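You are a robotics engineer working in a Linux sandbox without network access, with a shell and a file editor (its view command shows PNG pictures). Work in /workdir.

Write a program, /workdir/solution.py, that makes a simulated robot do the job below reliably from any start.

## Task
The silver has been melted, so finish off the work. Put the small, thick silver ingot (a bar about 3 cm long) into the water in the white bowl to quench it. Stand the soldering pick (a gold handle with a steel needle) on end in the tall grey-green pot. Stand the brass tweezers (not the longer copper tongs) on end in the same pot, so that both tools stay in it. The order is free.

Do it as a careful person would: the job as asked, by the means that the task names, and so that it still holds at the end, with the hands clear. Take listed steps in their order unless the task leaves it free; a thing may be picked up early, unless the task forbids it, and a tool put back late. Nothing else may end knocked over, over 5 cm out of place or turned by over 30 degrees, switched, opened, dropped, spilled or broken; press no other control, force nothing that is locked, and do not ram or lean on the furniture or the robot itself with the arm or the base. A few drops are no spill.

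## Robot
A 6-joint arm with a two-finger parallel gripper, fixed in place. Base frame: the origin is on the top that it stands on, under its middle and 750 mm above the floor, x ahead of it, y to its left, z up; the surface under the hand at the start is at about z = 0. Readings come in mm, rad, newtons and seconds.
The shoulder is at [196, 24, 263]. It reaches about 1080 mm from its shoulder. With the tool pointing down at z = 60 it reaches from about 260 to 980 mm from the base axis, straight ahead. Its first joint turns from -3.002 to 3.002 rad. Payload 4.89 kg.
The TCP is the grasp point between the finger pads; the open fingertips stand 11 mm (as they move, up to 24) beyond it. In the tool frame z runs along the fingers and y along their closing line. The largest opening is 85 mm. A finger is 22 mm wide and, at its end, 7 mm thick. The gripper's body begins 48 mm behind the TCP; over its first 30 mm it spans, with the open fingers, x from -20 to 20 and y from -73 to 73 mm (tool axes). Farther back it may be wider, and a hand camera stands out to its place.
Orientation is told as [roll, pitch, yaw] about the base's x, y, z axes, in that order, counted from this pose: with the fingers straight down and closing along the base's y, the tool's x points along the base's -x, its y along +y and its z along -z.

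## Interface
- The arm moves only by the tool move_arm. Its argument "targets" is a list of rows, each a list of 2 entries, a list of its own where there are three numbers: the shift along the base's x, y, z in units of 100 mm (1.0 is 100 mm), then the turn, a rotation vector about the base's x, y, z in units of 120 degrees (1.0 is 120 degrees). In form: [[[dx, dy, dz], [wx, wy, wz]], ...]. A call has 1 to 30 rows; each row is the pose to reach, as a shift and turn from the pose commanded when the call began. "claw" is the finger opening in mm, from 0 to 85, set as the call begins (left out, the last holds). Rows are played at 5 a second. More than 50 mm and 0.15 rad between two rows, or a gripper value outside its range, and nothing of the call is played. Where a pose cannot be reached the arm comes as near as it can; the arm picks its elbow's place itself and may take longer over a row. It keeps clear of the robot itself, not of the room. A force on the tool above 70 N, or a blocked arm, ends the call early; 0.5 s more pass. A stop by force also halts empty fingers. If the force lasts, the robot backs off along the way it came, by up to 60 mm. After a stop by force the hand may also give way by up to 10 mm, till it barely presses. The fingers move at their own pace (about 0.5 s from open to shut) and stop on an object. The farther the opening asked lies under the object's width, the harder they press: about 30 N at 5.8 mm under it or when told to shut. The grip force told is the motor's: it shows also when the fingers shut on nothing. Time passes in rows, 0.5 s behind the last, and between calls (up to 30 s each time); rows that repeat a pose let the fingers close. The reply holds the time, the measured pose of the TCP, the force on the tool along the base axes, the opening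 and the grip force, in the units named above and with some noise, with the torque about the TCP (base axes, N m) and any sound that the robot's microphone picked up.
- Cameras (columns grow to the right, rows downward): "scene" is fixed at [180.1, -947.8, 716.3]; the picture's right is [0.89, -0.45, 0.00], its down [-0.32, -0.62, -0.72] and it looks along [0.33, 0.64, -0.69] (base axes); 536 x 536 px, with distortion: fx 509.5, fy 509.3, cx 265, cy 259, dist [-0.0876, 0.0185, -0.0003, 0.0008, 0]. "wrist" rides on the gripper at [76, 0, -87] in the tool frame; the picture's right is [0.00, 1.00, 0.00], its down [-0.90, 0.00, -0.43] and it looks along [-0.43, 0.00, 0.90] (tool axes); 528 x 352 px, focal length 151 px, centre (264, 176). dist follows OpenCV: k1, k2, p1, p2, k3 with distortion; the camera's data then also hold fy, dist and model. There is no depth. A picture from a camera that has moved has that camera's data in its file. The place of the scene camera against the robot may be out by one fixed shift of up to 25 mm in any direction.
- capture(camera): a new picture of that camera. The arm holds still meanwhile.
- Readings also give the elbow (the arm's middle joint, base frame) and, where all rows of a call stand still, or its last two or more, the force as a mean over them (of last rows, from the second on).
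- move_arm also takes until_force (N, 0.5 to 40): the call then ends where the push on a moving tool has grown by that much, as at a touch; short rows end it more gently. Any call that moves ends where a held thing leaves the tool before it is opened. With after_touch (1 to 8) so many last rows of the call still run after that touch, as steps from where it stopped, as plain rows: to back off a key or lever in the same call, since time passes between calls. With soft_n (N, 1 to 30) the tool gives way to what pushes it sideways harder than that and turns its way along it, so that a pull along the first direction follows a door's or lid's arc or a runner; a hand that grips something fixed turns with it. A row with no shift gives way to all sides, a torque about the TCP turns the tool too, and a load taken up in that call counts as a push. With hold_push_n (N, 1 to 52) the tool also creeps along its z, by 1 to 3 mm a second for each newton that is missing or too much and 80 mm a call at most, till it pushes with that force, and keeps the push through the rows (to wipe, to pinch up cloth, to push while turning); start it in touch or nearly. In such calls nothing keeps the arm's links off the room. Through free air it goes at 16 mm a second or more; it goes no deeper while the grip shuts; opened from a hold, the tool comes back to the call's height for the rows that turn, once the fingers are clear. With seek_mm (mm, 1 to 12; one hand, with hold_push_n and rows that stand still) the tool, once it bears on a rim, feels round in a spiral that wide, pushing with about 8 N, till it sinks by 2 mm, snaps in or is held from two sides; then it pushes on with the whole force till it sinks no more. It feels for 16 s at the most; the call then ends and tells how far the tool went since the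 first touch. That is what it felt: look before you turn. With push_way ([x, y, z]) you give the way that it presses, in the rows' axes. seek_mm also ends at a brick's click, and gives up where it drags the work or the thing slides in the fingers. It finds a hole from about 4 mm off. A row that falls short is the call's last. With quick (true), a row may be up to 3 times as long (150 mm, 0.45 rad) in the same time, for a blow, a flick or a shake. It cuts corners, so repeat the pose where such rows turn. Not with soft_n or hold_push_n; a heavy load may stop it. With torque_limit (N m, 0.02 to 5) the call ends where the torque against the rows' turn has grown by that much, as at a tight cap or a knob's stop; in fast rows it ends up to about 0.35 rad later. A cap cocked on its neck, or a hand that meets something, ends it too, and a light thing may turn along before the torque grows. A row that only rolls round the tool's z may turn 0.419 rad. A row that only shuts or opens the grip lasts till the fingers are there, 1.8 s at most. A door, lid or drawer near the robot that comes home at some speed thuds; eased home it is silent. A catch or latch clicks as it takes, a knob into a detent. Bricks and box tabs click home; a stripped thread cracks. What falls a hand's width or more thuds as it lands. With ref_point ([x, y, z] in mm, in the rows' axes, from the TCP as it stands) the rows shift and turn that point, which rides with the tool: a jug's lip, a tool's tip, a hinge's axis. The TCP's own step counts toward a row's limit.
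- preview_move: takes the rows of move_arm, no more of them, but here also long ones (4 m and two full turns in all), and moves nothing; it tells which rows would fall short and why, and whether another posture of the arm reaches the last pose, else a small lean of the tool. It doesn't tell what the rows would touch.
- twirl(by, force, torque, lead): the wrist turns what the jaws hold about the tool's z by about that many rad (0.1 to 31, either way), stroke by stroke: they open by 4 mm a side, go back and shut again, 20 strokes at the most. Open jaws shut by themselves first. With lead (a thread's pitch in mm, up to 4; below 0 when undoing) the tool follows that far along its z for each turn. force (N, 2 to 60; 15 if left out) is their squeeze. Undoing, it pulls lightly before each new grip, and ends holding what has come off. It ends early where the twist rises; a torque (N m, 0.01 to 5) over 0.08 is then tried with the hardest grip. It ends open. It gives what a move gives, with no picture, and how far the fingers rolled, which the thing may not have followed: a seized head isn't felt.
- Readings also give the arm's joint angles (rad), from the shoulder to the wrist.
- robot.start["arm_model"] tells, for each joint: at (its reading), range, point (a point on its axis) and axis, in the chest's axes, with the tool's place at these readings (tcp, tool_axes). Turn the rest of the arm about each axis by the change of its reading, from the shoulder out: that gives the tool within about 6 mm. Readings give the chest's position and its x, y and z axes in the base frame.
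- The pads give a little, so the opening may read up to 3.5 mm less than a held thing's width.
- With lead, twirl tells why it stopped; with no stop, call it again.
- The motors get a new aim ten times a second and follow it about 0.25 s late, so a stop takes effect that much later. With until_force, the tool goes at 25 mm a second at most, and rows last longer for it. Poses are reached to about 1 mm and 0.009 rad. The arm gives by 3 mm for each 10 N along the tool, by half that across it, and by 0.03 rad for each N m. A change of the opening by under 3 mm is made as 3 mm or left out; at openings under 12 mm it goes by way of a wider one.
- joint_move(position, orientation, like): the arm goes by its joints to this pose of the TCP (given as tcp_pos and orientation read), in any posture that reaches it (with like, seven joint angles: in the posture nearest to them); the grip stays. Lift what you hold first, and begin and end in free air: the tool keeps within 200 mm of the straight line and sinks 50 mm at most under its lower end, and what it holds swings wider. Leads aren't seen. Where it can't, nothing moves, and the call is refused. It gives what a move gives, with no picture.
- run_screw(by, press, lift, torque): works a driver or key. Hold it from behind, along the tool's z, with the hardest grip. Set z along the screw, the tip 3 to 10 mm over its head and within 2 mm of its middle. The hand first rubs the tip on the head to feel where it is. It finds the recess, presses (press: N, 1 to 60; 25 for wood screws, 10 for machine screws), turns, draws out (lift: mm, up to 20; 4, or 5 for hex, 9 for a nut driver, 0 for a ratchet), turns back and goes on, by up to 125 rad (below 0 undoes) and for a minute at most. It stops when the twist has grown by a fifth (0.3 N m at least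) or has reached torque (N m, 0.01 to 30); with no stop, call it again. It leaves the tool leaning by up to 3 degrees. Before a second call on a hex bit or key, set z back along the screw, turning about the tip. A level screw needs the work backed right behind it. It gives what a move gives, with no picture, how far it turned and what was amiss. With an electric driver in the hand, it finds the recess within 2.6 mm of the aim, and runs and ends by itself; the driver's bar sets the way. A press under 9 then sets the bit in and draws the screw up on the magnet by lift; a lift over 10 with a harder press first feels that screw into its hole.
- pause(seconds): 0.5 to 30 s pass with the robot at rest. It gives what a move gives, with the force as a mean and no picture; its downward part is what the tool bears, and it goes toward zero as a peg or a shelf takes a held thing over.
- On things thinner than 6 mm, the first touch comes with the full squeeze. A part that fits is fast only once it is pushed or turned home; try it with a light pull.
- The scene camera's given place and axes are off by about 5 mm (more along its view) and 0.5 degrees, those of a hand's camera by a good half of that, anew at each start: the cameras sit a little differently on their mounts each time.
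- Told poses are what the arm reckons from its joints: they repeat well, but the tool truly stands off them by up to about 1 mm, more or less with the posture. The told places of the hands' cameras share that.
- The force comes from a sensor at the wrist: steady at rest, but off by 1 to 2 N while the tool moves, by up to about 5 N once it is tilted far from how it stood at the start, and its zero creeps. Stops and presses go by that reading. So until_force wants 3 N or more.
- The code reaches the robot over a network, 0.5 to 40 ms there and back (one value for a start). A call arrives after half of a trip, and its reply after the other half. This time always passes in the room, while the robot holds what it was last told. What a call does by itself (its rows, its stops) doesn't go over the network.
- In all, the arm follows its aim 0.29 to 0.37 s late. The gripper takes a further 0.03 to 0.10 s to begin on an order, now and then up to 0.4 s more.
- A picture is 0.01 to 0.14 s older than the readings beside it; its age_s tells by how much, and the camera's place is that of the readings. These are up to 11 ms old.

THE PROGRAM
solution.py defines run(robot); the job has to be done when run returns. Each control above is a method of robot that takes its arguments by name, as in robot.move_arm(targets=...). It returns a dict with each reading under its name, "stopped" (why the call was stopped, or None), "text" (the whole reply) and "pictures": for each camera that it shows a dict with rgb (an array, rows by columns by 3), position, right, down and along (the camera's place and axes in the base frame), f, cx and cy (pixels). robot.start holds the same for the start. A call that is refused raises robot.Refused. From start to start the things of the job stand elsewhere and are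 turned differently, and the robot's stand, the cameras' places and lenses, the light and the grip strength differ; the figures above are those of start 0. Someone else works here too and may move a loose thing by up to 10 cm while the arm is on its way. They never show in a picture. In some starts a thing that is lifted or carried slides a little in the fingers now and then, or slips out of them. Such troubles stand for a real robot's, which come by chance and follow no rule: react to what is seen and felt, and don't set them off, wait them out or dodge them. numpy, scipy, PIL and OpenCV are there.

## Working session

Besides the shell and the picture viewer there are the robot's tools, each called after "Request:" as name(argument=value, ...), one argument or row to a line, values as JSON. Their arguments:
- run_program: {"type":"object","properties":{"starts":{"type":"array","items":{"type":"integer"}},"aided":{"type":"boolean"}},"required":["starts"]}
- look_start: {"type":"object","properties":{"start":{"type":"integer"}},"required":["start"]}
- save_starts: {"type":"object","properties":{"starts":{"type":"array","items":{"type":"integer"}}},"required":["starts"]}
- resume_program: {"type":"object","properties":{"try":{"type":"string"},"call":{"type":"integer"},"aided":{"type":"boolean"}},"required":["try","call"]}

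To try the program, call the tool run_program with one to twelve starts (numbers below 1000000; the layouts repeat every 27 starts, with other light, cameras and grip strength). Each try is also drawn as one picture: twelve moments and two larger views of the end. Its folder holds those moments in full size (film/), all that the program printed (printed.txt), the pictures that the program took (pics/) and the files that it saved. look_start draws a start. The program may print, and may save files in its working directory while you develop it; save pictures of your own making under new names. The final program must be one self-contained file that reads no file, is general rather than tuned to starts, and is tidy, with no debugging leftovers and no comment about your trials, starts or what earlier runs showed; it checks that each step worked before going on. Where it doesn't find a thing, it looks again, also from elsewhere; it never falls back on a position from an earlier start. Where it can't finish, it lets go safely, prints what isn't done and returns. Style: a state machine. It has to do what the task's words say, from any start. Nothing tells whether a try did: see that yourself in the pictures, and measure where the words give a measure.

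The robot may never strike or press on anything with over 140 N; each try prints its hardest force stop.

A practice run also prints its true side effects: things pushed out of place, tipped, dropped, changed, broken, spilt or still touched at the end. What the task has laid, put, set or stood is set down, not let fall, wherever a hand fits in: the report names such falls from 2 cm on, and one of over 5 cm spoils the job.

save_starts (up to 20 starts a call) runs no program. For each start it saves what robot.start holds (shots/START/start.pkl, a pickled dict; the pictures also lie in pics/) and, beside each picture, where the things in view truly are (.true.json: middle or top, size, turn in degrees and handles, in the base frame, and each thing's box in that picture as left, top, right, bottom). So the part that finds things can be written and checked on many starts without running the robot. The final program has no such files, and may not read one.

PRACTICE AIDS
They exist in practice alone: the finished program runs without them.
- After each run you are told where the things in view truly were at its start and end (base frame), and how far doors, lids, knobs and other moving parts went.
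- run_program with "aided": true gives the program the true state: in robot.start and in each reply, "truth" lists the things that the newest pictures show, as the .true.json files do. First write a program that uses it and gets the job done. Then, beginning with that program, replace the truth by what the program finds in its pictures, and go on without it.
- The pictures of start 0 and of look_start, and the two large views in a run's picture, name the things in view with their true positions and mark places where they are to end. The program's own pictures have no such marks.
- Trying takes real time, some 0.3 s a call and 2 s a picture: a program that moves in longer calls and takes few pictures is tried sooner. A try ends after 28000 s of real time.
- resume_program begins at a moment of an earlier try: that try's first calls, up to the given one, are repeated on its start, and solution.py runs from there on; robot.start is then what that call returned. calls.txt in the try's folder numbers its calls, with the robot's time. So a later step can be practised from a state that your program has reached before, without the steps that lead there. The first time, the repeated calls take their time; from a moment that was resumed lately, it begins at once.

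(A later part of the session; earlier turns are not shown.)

View /workdir/tmp/finalview.png

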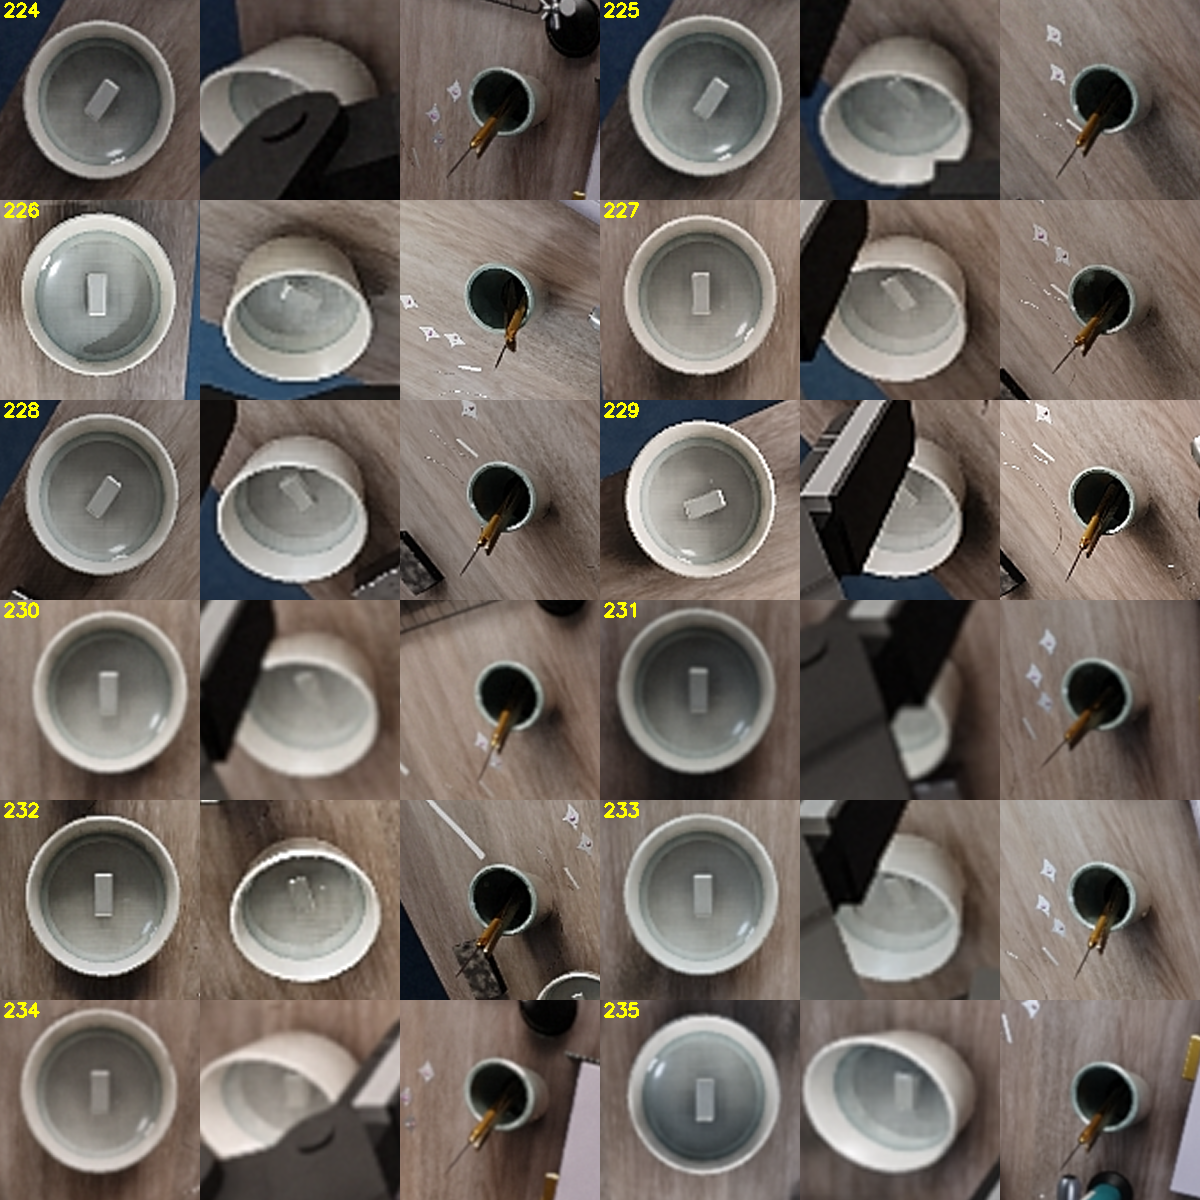

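View /workdir/runs/029_start230/film.png

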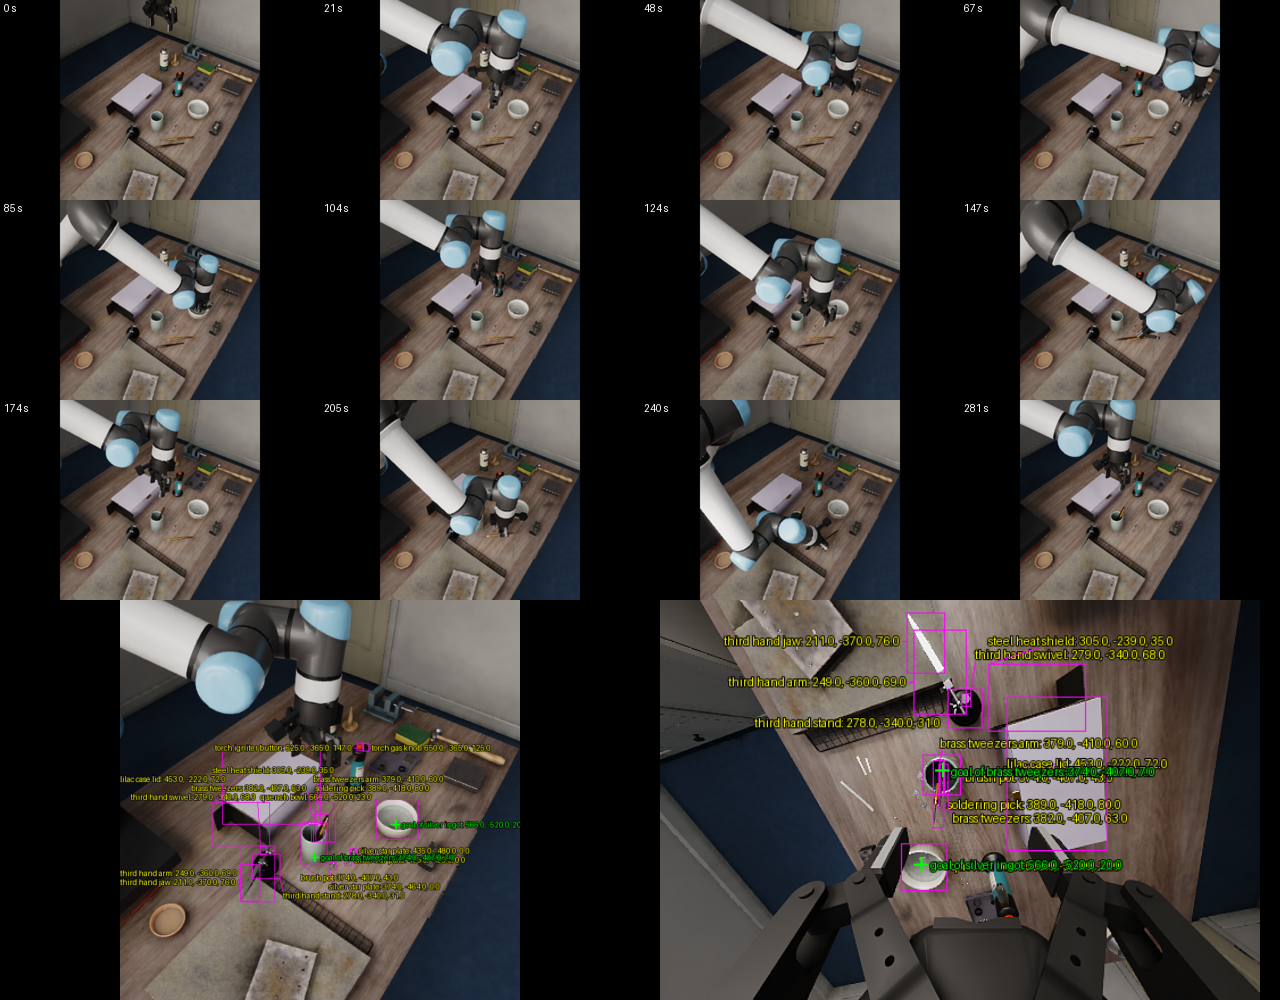

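```bash
cd /workdir && grep -n "def \|^class " solution.py | sed -n 1,200p | awk -F'def |class ' '{print $1 $2}' | cut -c1-60 | tr '\n' ' ' | cut -c1-6000; echo; python3 - <<'EOF'
import cv2, numpy as np, glob
a=[cv2.imread(f'/workdir/runs/029_start230/pics/{n}_wrist.png') for n in ('161','174','197')]
b=[cv2.imread(f) for f in sorted(glob.glob('/workdir/runs/029_start231/pics/*_wrist.png'))[-3:]]
c=lambda im,k=2:cv2.resize(im[60:260,164:364],None,fx=k,fy=k,interpolation=cv2.INTER_CUBIC)
cv2.imwrite('/workdir/tmp/v230.png',np.vstack([np.hstack([c(i) for i in a]),np.hstack([c(i) for i in b])]))
EOF
```

```text
30:wrap(angle): 34:heading(angle): 38:circle(radius, count): 42:spot(xy, z=0.0): 46:apart(a, b): 51:rotation(vector): 55:tool_axes(yaw, pitch): 61:Pose: 67:    putting(point, target, yaw, pitch): 72:    axes(self): 75:    to_base(self, points): 78:    to_tool(self, points): 81:    shifted(self, by): 84:    backed(self, by): 87:    at_height(self, z): 90:    wound_like(self, other): 94:    way_to(self, other, step, turn=0.13): 102:fingertip(opening): 107:hand_parts(opening): 128:hand_points(opening): 141:Chain: 144:    __init__(self, start): 157:    forward(self, angles): 167:    bearing(self, place): 170:    solve(self, pose, margin=0.25): 187:    reachable(self, pose): 198:    wrist_points(self, poses): 209:Setback(Exception): 213:NoWay(Setback): 217:Slipped(Setback): 221:Arm: 224:    __init__(self, robot): 230:    adopt(self, reading): 236:    rows(self, poses): 240:    gets_to(self, *poses): 253:    play(self, poses, **options): 270:    move(self, goal, step=40.0, **options): 275:    ease(self, goal): 279:    feel(self, near, far): 283:    grip(self, opening): 291:Grid: 300:    shape(self): 303:    place(self, row, column, z=0.0): 310:    places(self, z=0.0): 313: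    distances(self, place): 316:    index(self, places): 323:    read(self, image, places, outside=np.nan): 328:View: 331:    __init__(self, picture, opening=None): 342:    mask_hand(self, opening): 353:    mask_bar(self, points): 359:    remounted(self, error): 365:    pixels(self, places): 378:    sample(self, places): 384:    slide(self, places, z): 390:pair_heights(first, second, grid): 409:Scan: 412:    __init__(self, views): 419:    heights_towards(self, places): 423:    points(self): 428:table_matches(first, second): 451:mounting_error(links): 455:    on_table(view, places, error): 459:    misfit(scaled): 474:Sighting: 482:traits(views, grid, z): 498:standing_out(trait, grid): 510:peaks(scores, grid, radius): 518:Stroke: 527:    pattern(self, pitch): 538:    scores(self, maps, grid): 550:Bar: 562:    step(self): 565:    support(self, sighting): 569:    outline(self, sighting): 574:    overlap(self, one, other): 579:    fits(self, views, grid, z, looks, turns, keep=True): 598:    candidates(self, views, middle, radius, z, scan=None 606:    refine(self, views, rough): 617:    likelihood(self, views, sighting): 629:    outline_doubt(self, views, sighting, maps): 643:Tool(Bar): 650:    support(self, sighting): 653:    outline_doubt(self, views, sighting, maps): 661:Vessel: 674:    levels(self): 677:    outline(self, sighting): 680:    overlap(self, one, other): 683:    scores(self, views, middle, radius, pitch): 697:    candidates(self, views, middle, radius, z, scan=None 701:    refine(self, views, rough): 709:sightings(thing, views, middle, radius, z, scan=None): 720:at_its_level(thing, rough, scan): 726:on_its_top(rough, scan): 764:other_tool(tool): 768:lies_in_water(views, bowl): 780:crosses_mouth(view, pot, foot, yaw): 791:stands_in_pot(views, pot, tool): 821:Room: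 825:    __init__(self): 830:    add(self, scan): 844:    solids(self, middle, radius, floor, vessels): 857:    least_arm_heights(self): 861:    free_spots(self, near): 870:Obstacles: 873:    __init__(self, solids, axes): 876:    clearance(self, poses, body): 884:crowding(clearance): 890:Grasp: 900:    pose(self, sighting, z): 908:    resembles(self, other): 912:grasps(thing, flat=False): 928:axis_points(bar, sighting): 933:leaning_points(tool, pot, rim): 942:Hold: 951:    foot(self): 956:    body(self): 961:    sweep(self): 968:    slope(self): 975:Placing: 982:    pose(self, hold, vessel, z): 986:    resembles(self, other): 990:placings(hold, yaw, shared): 1004:Berth: 1009:    resembles(self, other): 1022:Scout: 1025:    __init__(self, robot): 1035:    knows(self, thing): 1038:    obstacles(self, middle, radius=400.0, floor=20.0, w 1049:    body(self, opening): 1054:    reaches(self, poses, margin=0.05): 1057:    travel(self, goal, opening=None, low=False): 1079:    look(self, at_hold=False): 1086:    three_views(self, place, height, yaw): 1108:    scan(self, place, height=CLOSE_SCAN, turn=0.0): 1113:    first_lead(self): 1121:    survey(self): 1135:    sight(self, thing, scan, middle, radius, levels=1): 1143:    note(self, tool, scan, place): 1149:    survey_leads(self, thing): 1157:    find(self, thing, anew=False): 1166:        merit(fit): 1171:        visits(place): 1196:    confirm(self, thing): 1212:State(enum.Enum): 1227:Errand: 1240:    given_up(self): 1244:Job: 1247:    __init__(self, robot): 1257:    run(self): 1272:    recover(self, state, setback): 1294:    survey(self): 1298:    choose(self): 1306:    search(self, thing): 1311:    find_vessel(self): 1315:    find_thing(self): 1319:    confirm(self, thing): 1326:    cheapest(self, options, poses_of, obstacles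, body_o 1345:    take(self): 1383:    feel_hold(self): 1387:    carry(self): 1391:        poses_of(placing): 1406:    set_down(self): 1429:    let_go(self): 1434:    check(self): 1455:    lay_aside(self): 1460:        pose_of(berth, z, grasp=hold.grasp): 1479:    leave(self): 1492:run(robot): 
```

View /workdir/tmp/v230.png

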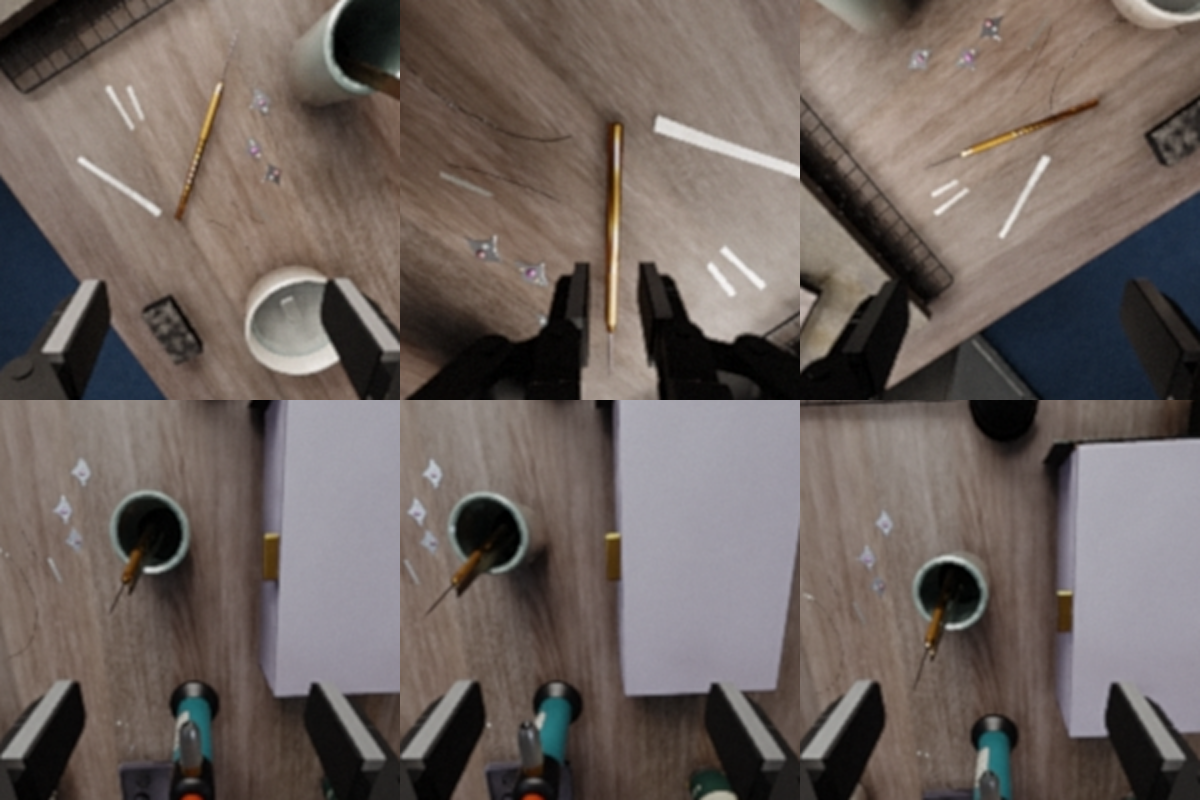

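View /workdir/runs/029_start231/film.png

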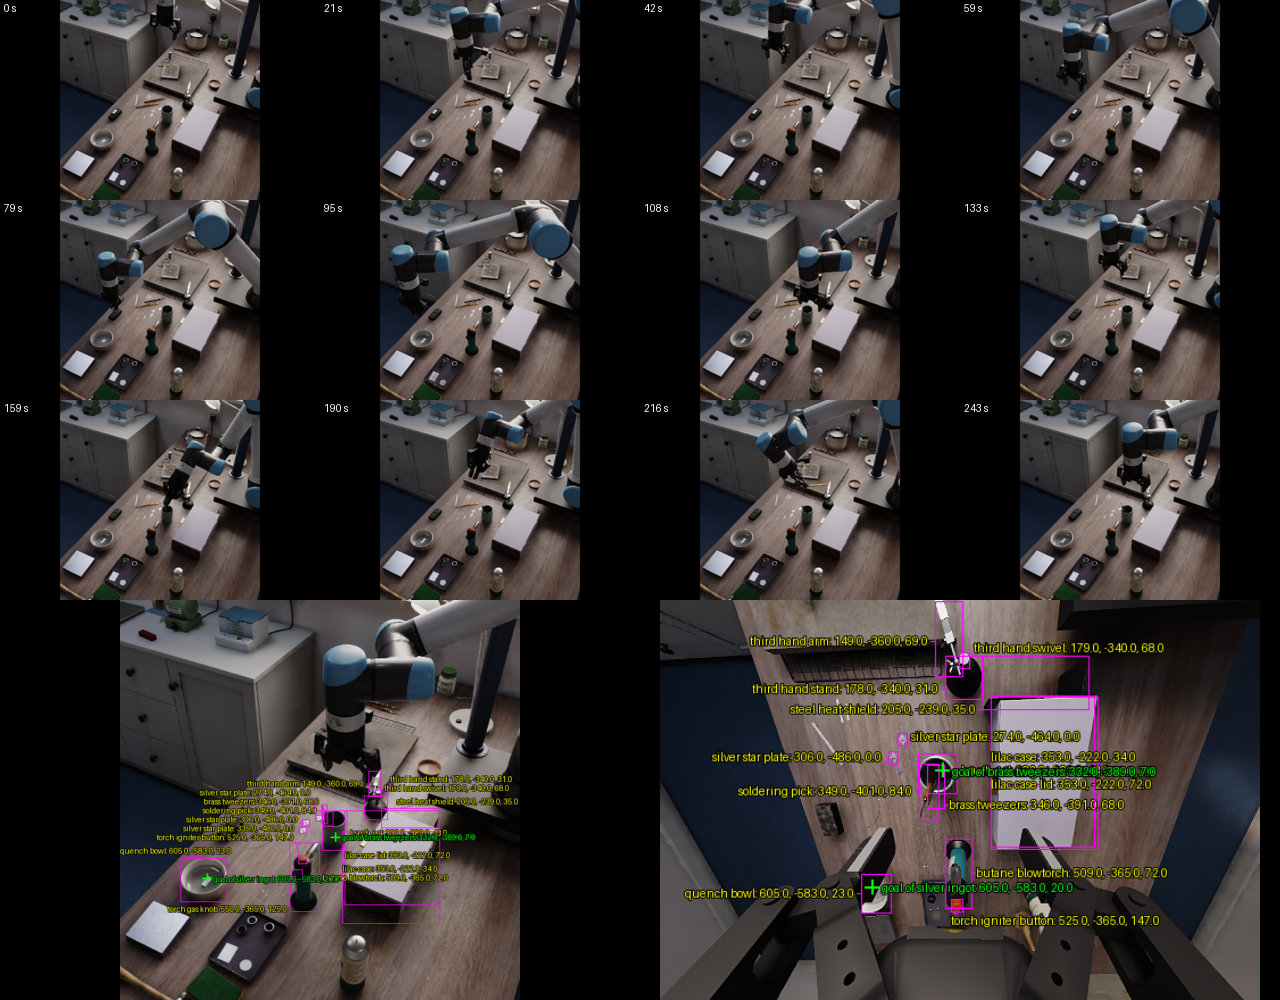

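```bash
cd /workdir && cmp solution.py tmp/checkpoint3.py && cmp solution.py runs/029_start230/solution.py && echo identical; sed -n 1,28p solution.py; sed -n 1208,1493p solution.py; echo ----; grep -n -i -E "open\(|truth|pickle|imwrite|debug|TODO|trial|np\.load|np\.save" solution.py; grep -n "print(" solution.py
```

```text
identical
"""Quench the silver ingot, and stand the soldering pick and the brass tweezers in the pot.

A state machine drives the job. Things are found by their size, shape and colour in pictures
that are laid onto level planes; a height map from wrist-camera stereo keeps the hand clear of
everything else. Lengths are in mm, angles in rad, places in the base frame.
"""
import contextlib
import copy
import enum
import functools
import itertools
import math
from dataclasses import dataclass, replace

import cv2
import numpy as np
from scipy import ndimage, optimize
from scipy.spatial import KDTree
from scipy.spatial.transform import Rotation

rad = math.radians
UP = np.array([0.0, 0.0, 1.0])


# ---------------------------------------------------------------- geometry and the arm

CAMERA = np.array([76.0, 0.0, -87.0])       # the wrist camera, in the tool frame



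# ---------------------------------------------------------------- the job

class State(enum.Enum):
    SURVEY = enum.auto()
    CHOOSE = enum.auto()
    FIND_VESSEL = enum.auto()
    FIND_THING = enum.auto()
    TAKE = enum.auto()
    CARRY = enum.auto()
    SET_DOWN = enum.auto()
    CHECK = enum.auto()
    LAY_ASIDE = enum.auto()
    LEAVE = enum.auto()
    END = enum.auto()


@dataclass
class Errand:
    """One thing that has to go into one vessel."""
    thing: Bar
    vessel: Vessel
    done: bool = False
    setbacks: int = 0
    trouble: str = "it wasn't begun"
    origin: Sighting = None     # where it was first picked up
    flat: bool = False          # the fingers have just felt the tweezers lie on a blade
    doubts: int = 0             # how often the held tool didn't show in the pot's mouth
    let_go: bool = False        # it was felt to touch the vessel's floor, and released there

    @property
    def given_up(self):
        return self.setbacks >= 10


class Job:
    """The state machine. Each state's method does one step and returns the next state."""

    def __init__(self, robot):
        self.scout = Scout(robot)
        self.arm = self.scout.arm
        self.errands = [Errand(INGOT, BOWL), Errand(TWEEZERS, POT), Errand(PICK, POT)]
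        self.errand = self.errands[0]
        self.failed = []        # (place, grasp or placing) that came to nothing
        self.unconfirmed = {}   # thing: where the last look didn't show it
        self.hold_setbacks = 0  # since the held thing was taken
        self.placing = None

    def run(self):
        steps = {State.SURVEY: self.survey, State.CHOOSE: self.choose, State.FIND_VESSEL: self.find_vessel,
                 State.FIND_THING: self.find_thing, State.TAKE: self.take, State.CARRY: self.carry,
                 State.SET_DOWN: self.set_down, State.CHECK: self.check, State.LAY_ASIDE: self.lay_aside,
                 State.LEAVE: self.leave}
        state = State.SURVEY
        while state is not State.END:
            try:
                state = steps[state]()
            except Setback as setback:
                state = self.recover(state, setback)
        for errand in self.errands:
            if not errand.done:
                print(f"Not done: the {errand.thing.name} into the {errand.vessel.name} ({errand.trouble}).")

    def recover(self, state, setback):
        """Where to go on after a setback in a state."""
        errand, scout = self.errand, self.scout
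        errand.setbacks, errand.trouble = errand.setbacks + 1, str(setback)
        if state is State.LEAVE:
            return State.END
        if state is State.SURVEY:
            return State.LEAVE if errand.given_up else State.SURVEY
        if isinstance(setback, Slipped) and scout.hold:
            scout.seen[errand.thing] = Sighting(spot(self.arm.pose.to_base(scout.hold.points.mean(axis=0))), 0.0, 0.0)
            scout.hold = None
            if apart(scout.seen[errand.thing].place, scout.seen[errand.vessel].place) < 130:
                return State.CHECK
        if scout.hold:
            self.hold_setbacks += 1
            if self.hold_setbacks > 6:
                return State.LEAVE
            if errand.given_up or state is State.LAY_ASIDE or self.hold_setbacks >= 2:
                return State.LAY_ASIDE
            return State.CARRY if state is State.SET_DOWN else State.FIND_VESSEL
        return State.CHECK if errand.let_go and not errand.given_up else State.CHOOSE

    def survey(self):
        self.scout.survey()
        return State.CHOOSE

    def choose(self):
        """Takes up the first errand that is left; one that keeps going wrong waits for the others."""
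        left = [errand for errand in self.errands if not errand.done and not errand.given_up]
        if not left:
            return State.LEAVE
        self.errand = min(left, key=lambda errand: errand.setbacks // 2)
        return State.FIND_THING if self.scout.knows(self.errand.vessel) else State.FIND_VESSEL

    def search(self, thing):
        if not self.scout.find(thing, anew=self.errand.setbacks > 0):
            self.errand.setbacks += 4
            raise Setback(f"the {thing.name} wasn't found")

    def find_vessel(self):
        self.search(self.errand.vessel)
        return State.CARRY if self.scout.hold else State.FIND_THING

    def find_thing(self):
        self.search(self.errand.thing)
        return State.TAKE

    def confirm(self, thing):
        """A last look. It is passed over only where a second scan has shown the thing unmoved."""
        place, earlier = self.scout.seen[thing].place, self.unconfirmed.pop(thing, None)
        if not self.scout.confirm(thing) and (earlier is None or apart(earlier, place) > 6):
            self.unconfirmed[thing] = place
            raise Setback(f"the {thing.name} wasn't where it had been seen")

    def cheapest(self, options, poses_of, obstacles, body_of, place):
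        """The option, of those that the arm reaches, that costs least with its crowding and its failures."""
        room, best, least = self.scout.room, None, math.inf
        arm_heights = room.least_arm_heights()
        for option in sorted(options, key=lambda option: option.cost):
            failures = sum(option.resembles(tried) and apart(at, place) < 15 for at, tried in self.failed)
            cost, poses = option.cost + 2.0 * failures, poses_of(option)
            wrist = self.arm.chain.wrist_points(poses) if cost < least else None
            if wrist is None:
                continue
            clearance = min(obstacles.clearance(poses, body_of(option)),
                            np.min(wrist[:, 2] - room.grid.read(arm_heights, wrist)))
            if (clearance >= 5 and cost + crowding(clearance) < least
                    and self.arm.gets_to(self.arm.chain.reachable(poses[-1]))):
                best, least = option, cost + crowding(clearance)
        if best is None:
            raise NoWay("the hand has no room there")
        return best

    def take(self):
        errand, thing, scout, arm = self.errand, self.errand.thing, self.scout, self.arm
        sighting, flat, errand.flat = scout.seen[thing], errand.flat, False
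        support = thing.support(sighting)
        grasp = self.cheapest(grasps(thing, flat),
                              lambda option: [option.pose(sighting, support + z) for z in (0, 40)],
                              scout.obstacles(sighting.place, floor=support + 17, without=thing),
                              lambda option: hand_points(option.opening), sighting.place)
        scout.travel(arm.chain.reachable(grasp.pose(sighting, support + 40)), grasp.opening)
        self.confirm(thing)
        sighting = scout.seen[thing]
        self.failed.append((sighting.place, grasp))
        above, near, far = (grasp.pose(sighting, z).wound_like(arm.pose) for z in (support + 40, support + 8, -6))
        arm.move(above)
        arm.feel(near, far)
        underside = arm.pose.to_base([(x, 0, fingertip(grasp.opening)) for x in (-11, 11)])[:, 2].min()
        arm.move(arm.pose.shifted(UP * (2.7 if grasp.crosswise else 1.0)))
        arm.grip(0.0)
        least, most = (27.0, 31.0) if grasp.crosswise else thing.widths
        if not least <= arm.opening <= most:
            arm.grip(grasp.opening)
            scout.misses.append((thing, sighting))
            raise Setback(f"the fingers didn't shut on the {thing.name}")
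        self.failed.pop()
        if thing is TWEEZERS and arm.opening > 7 and not flat:
            arm.grip(grasp.opening)
            errand.flat = True
            return State.TAKE
        lying = replace(sighting, place=spot(sighting.place, underside + (0.0 if thing is INGOT else 4.5)))
        scout.hold = Hold(thing, grasp, arm.opening, arm.pose.to_tool(axis_points(thing, lying)), above)
        del scout.seen[thing]
        self.hold_setbacks = 0
        if errand.origin is None and not grasp.to_shift:
            errand.origin = sighting
        arm.move(arm.pose.shifted(UP * 30), step=10.0)
        self.feel_hold()
        return State.LAY_ASIDE if grasp.to_shift else State.CARRY

    def feel_hold(self):
        if self.arm.opening < min(0.4 * self.scout.hold.width, 5.0):
            raise Slipped("it slipped out of the fingers")

    def carry(self):
        vessel, scout, arm, hold = self.errand.vessel, self.scout, self.arm, self.scout.hold
        sighting = scout.seen[vessel]

        def poses_of(placing):
            over, down = (placing.pose(hold, sighting, z) for z in (vessel.approach, vessel.floor))
            level = replace(over, pitch=hold.grasp.pitch)
            return [level] + level.way_to(over, 40.0, 0.4) + over.way_to(down, 22.0) + [down.backed(45)]

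        self.placing = self.cheapest(placings(hold, arm.pose.yaw, shared=bool(scout.standing)), poses_of,
                                     scout.obstacles(sighting.place, without=vessel),
                                     lambda option: hold.body, sighting.place)
        over = arm.chain.reachable(self.placing.pose(hold, sighting, vessel.approach))
        scout.travel(replace(over, pitch=hold.grasp.pitch), low=True)
        arm.move(over)
        self.feel_hold()
        self.confirm(vessel)
        return State.SET_DOWN

    def set_down(self):
        errand, vessel, scout, arm, hold = self.errand, self.errand.vessel, self.scout, self.arm, self.scout.hold
        play = 8.0 if hold.thing is INGOT else 20.0
        over, dipped, near, far = (self.placing.pose(hold, scout.seen[vessel], z).wound_like(arm.pose) for z in
                                   (vessel.approach, vessel.height - 15, vessel.floor + play, vessel.floor - play))
        arm.move(over)
        touched = vessel is POT and arm.ease(dipped)
        if vessel is POT and not touched and errand.doubts < 2:
            if not crosses_mouth(scout.look(at_hold=True), scout.seen[POT], arm.pose.to_base(hold.foot), arm.pose.yaw):
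                errand.doubts += 1
                arm.move(over, step=15.0)
                return State.LAY_ASIDE
        touched = touched or arm.feel(near, far)
        self.feel_hold()
        if not touched or arm.pose.to_base(hold.foot)[2] > vessel.floor + play:
            self.failed.append((scout.seen[vessel].place, self.placing))
            arm.move(over, step=15.0)
            raise Setback(f"the {hold.thing.name} didn't come down on the floor of the {vessel.name}")
        self.let_go()
        errand.let_go = True
        arm.move(arm.pose.backed(45), step=15.0)
        return State.CHECK

    def let_go(self):
        self.arm.move(self.arm.pose.shifted(UP * 0.8))
        self.arm.grip(max(20.0, self.scout.hold.width + 11))
        self.scout.hold = None

    def check(self):
        """Looks into the vessel, from up to three sides, for the thing."""
        errand, scout = self.errand, self.scout
        thing, vessel = errand.thing, errand.vessel
        for turn in (0.0, rad(90), rad(90))[:3 if errand.let_go else 1]:
            place = scout.seen[vessel].place
            aside = 0.0 if vessel is BOWL else 35.0 * heading(self.arm.pose.yaw + turn + rad(90))
            scan = scout.scan(place + aside, CLOSE_SCAN if vessel is BOWL else 325.0, turn)
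            scout.seen[vessel] = (scout.sight(vessel, scan, place, 120.0) + [scout.seen[vessel]])[0]
            if vessel is BOWL:
                errand.done = lies_in_water(scan.views, scout.seen[BOWL])
            elif (rim := stands_in_pot(scan.views, scout.seen[POT], thing)) is not None:
                errand.done, scout.standing[thing] = True, rim
            if errand.done:
                scout.seen.pop(thing, None)
                return State.CHOOSE
        scout.seen.setdefault(thing, Sighting(spot(scout.seen[vessel].place), 0.0, 0.0))
        errand.let_go, errand.trouble = False, f"it doesn't show in the {vessel.name}"
        errand.setbacks += 1
        return State.CHOOSE

    def lay_aside(self):
        """Lays the held thing back where it came from, or else on bare table, so as to take it anew."""
        errand, scout, arm, hold = self.errand, self.scout, self.arm, self.scout.hold
        thing, regrasp = hold.thing, grasps(hold.thing)[0]

        def pose_of(berth, z, grasp=hold.grasp):
            return grasp.pose(berth.sighting, thing.support(berth.sighting) + z)

        cramped = errand.origin and hold.grasp.to_shift and apart(errand.origin.place, arm.pose.place) < 80
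        berths = [Berth(errand.origin, 0.0)] if errand.origin and not cramped else []
        berths += [Berth(Sighting(place + UP * 5, arm.pose.yaw - hold.grasp.turn + rad(turn), 0.0),
                         4.0 + 0.2 * abs(rad(turn)) + 0.1 * number)
                   for number, place in enumerate(scout.room.free_spots(arm.pose.place))
                   for turn in range(-180, 180, 30)]
        floor = 17.0 + (thing.support(errand.origin) if errand.origin else 0.0)
        berth = self.cheapest(berths, lambda option: [pose_of(option, 0.0, regrasp), pose_of(option, 0.0)],
                              scout.obstacles(arm.pose.place, 700.0, floor), lambda option: hold.body, arm.pose.place)
        scout.travel(arm.chain.reachable(pose_of(berth, 45.0)), low=True)
        arm.feel(*(pose_of(berth, z).wound_like(arm.pose) for z in (10.0, -6.0)))
        self.let_go()
        scout.seen[thing] = berth.sighting
        errand.setbacks, errand.trouble = errand.setbacks + 1, "it couldn't be held well"
        return State.CHOOSE

    def leave(self):
        """Puts back what is still held, lowering it till it rests, and takes the hand clear."""
        scout, arm = self.scout, self.arm
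        if scout.hold:
            with contextlib.suppress(Setback):
                scout.travel(scout.hold.source)
            with contextlib.suppress(Setback):
                arm.feel(arm.pose.at_height(40.0), arm.pose.at_height(15.0))
            self.let_go()
        arm.move(arm.pose.at_height(max(arm.pose.place[2], 260.0)), step=25.0)
        return State.END


def run(robot):
    Job(robot).run()
----
1270:                print(f"Not done: the {errand.thing.name} into the {errand.vessel.name} ({errand.trouble}).")
```

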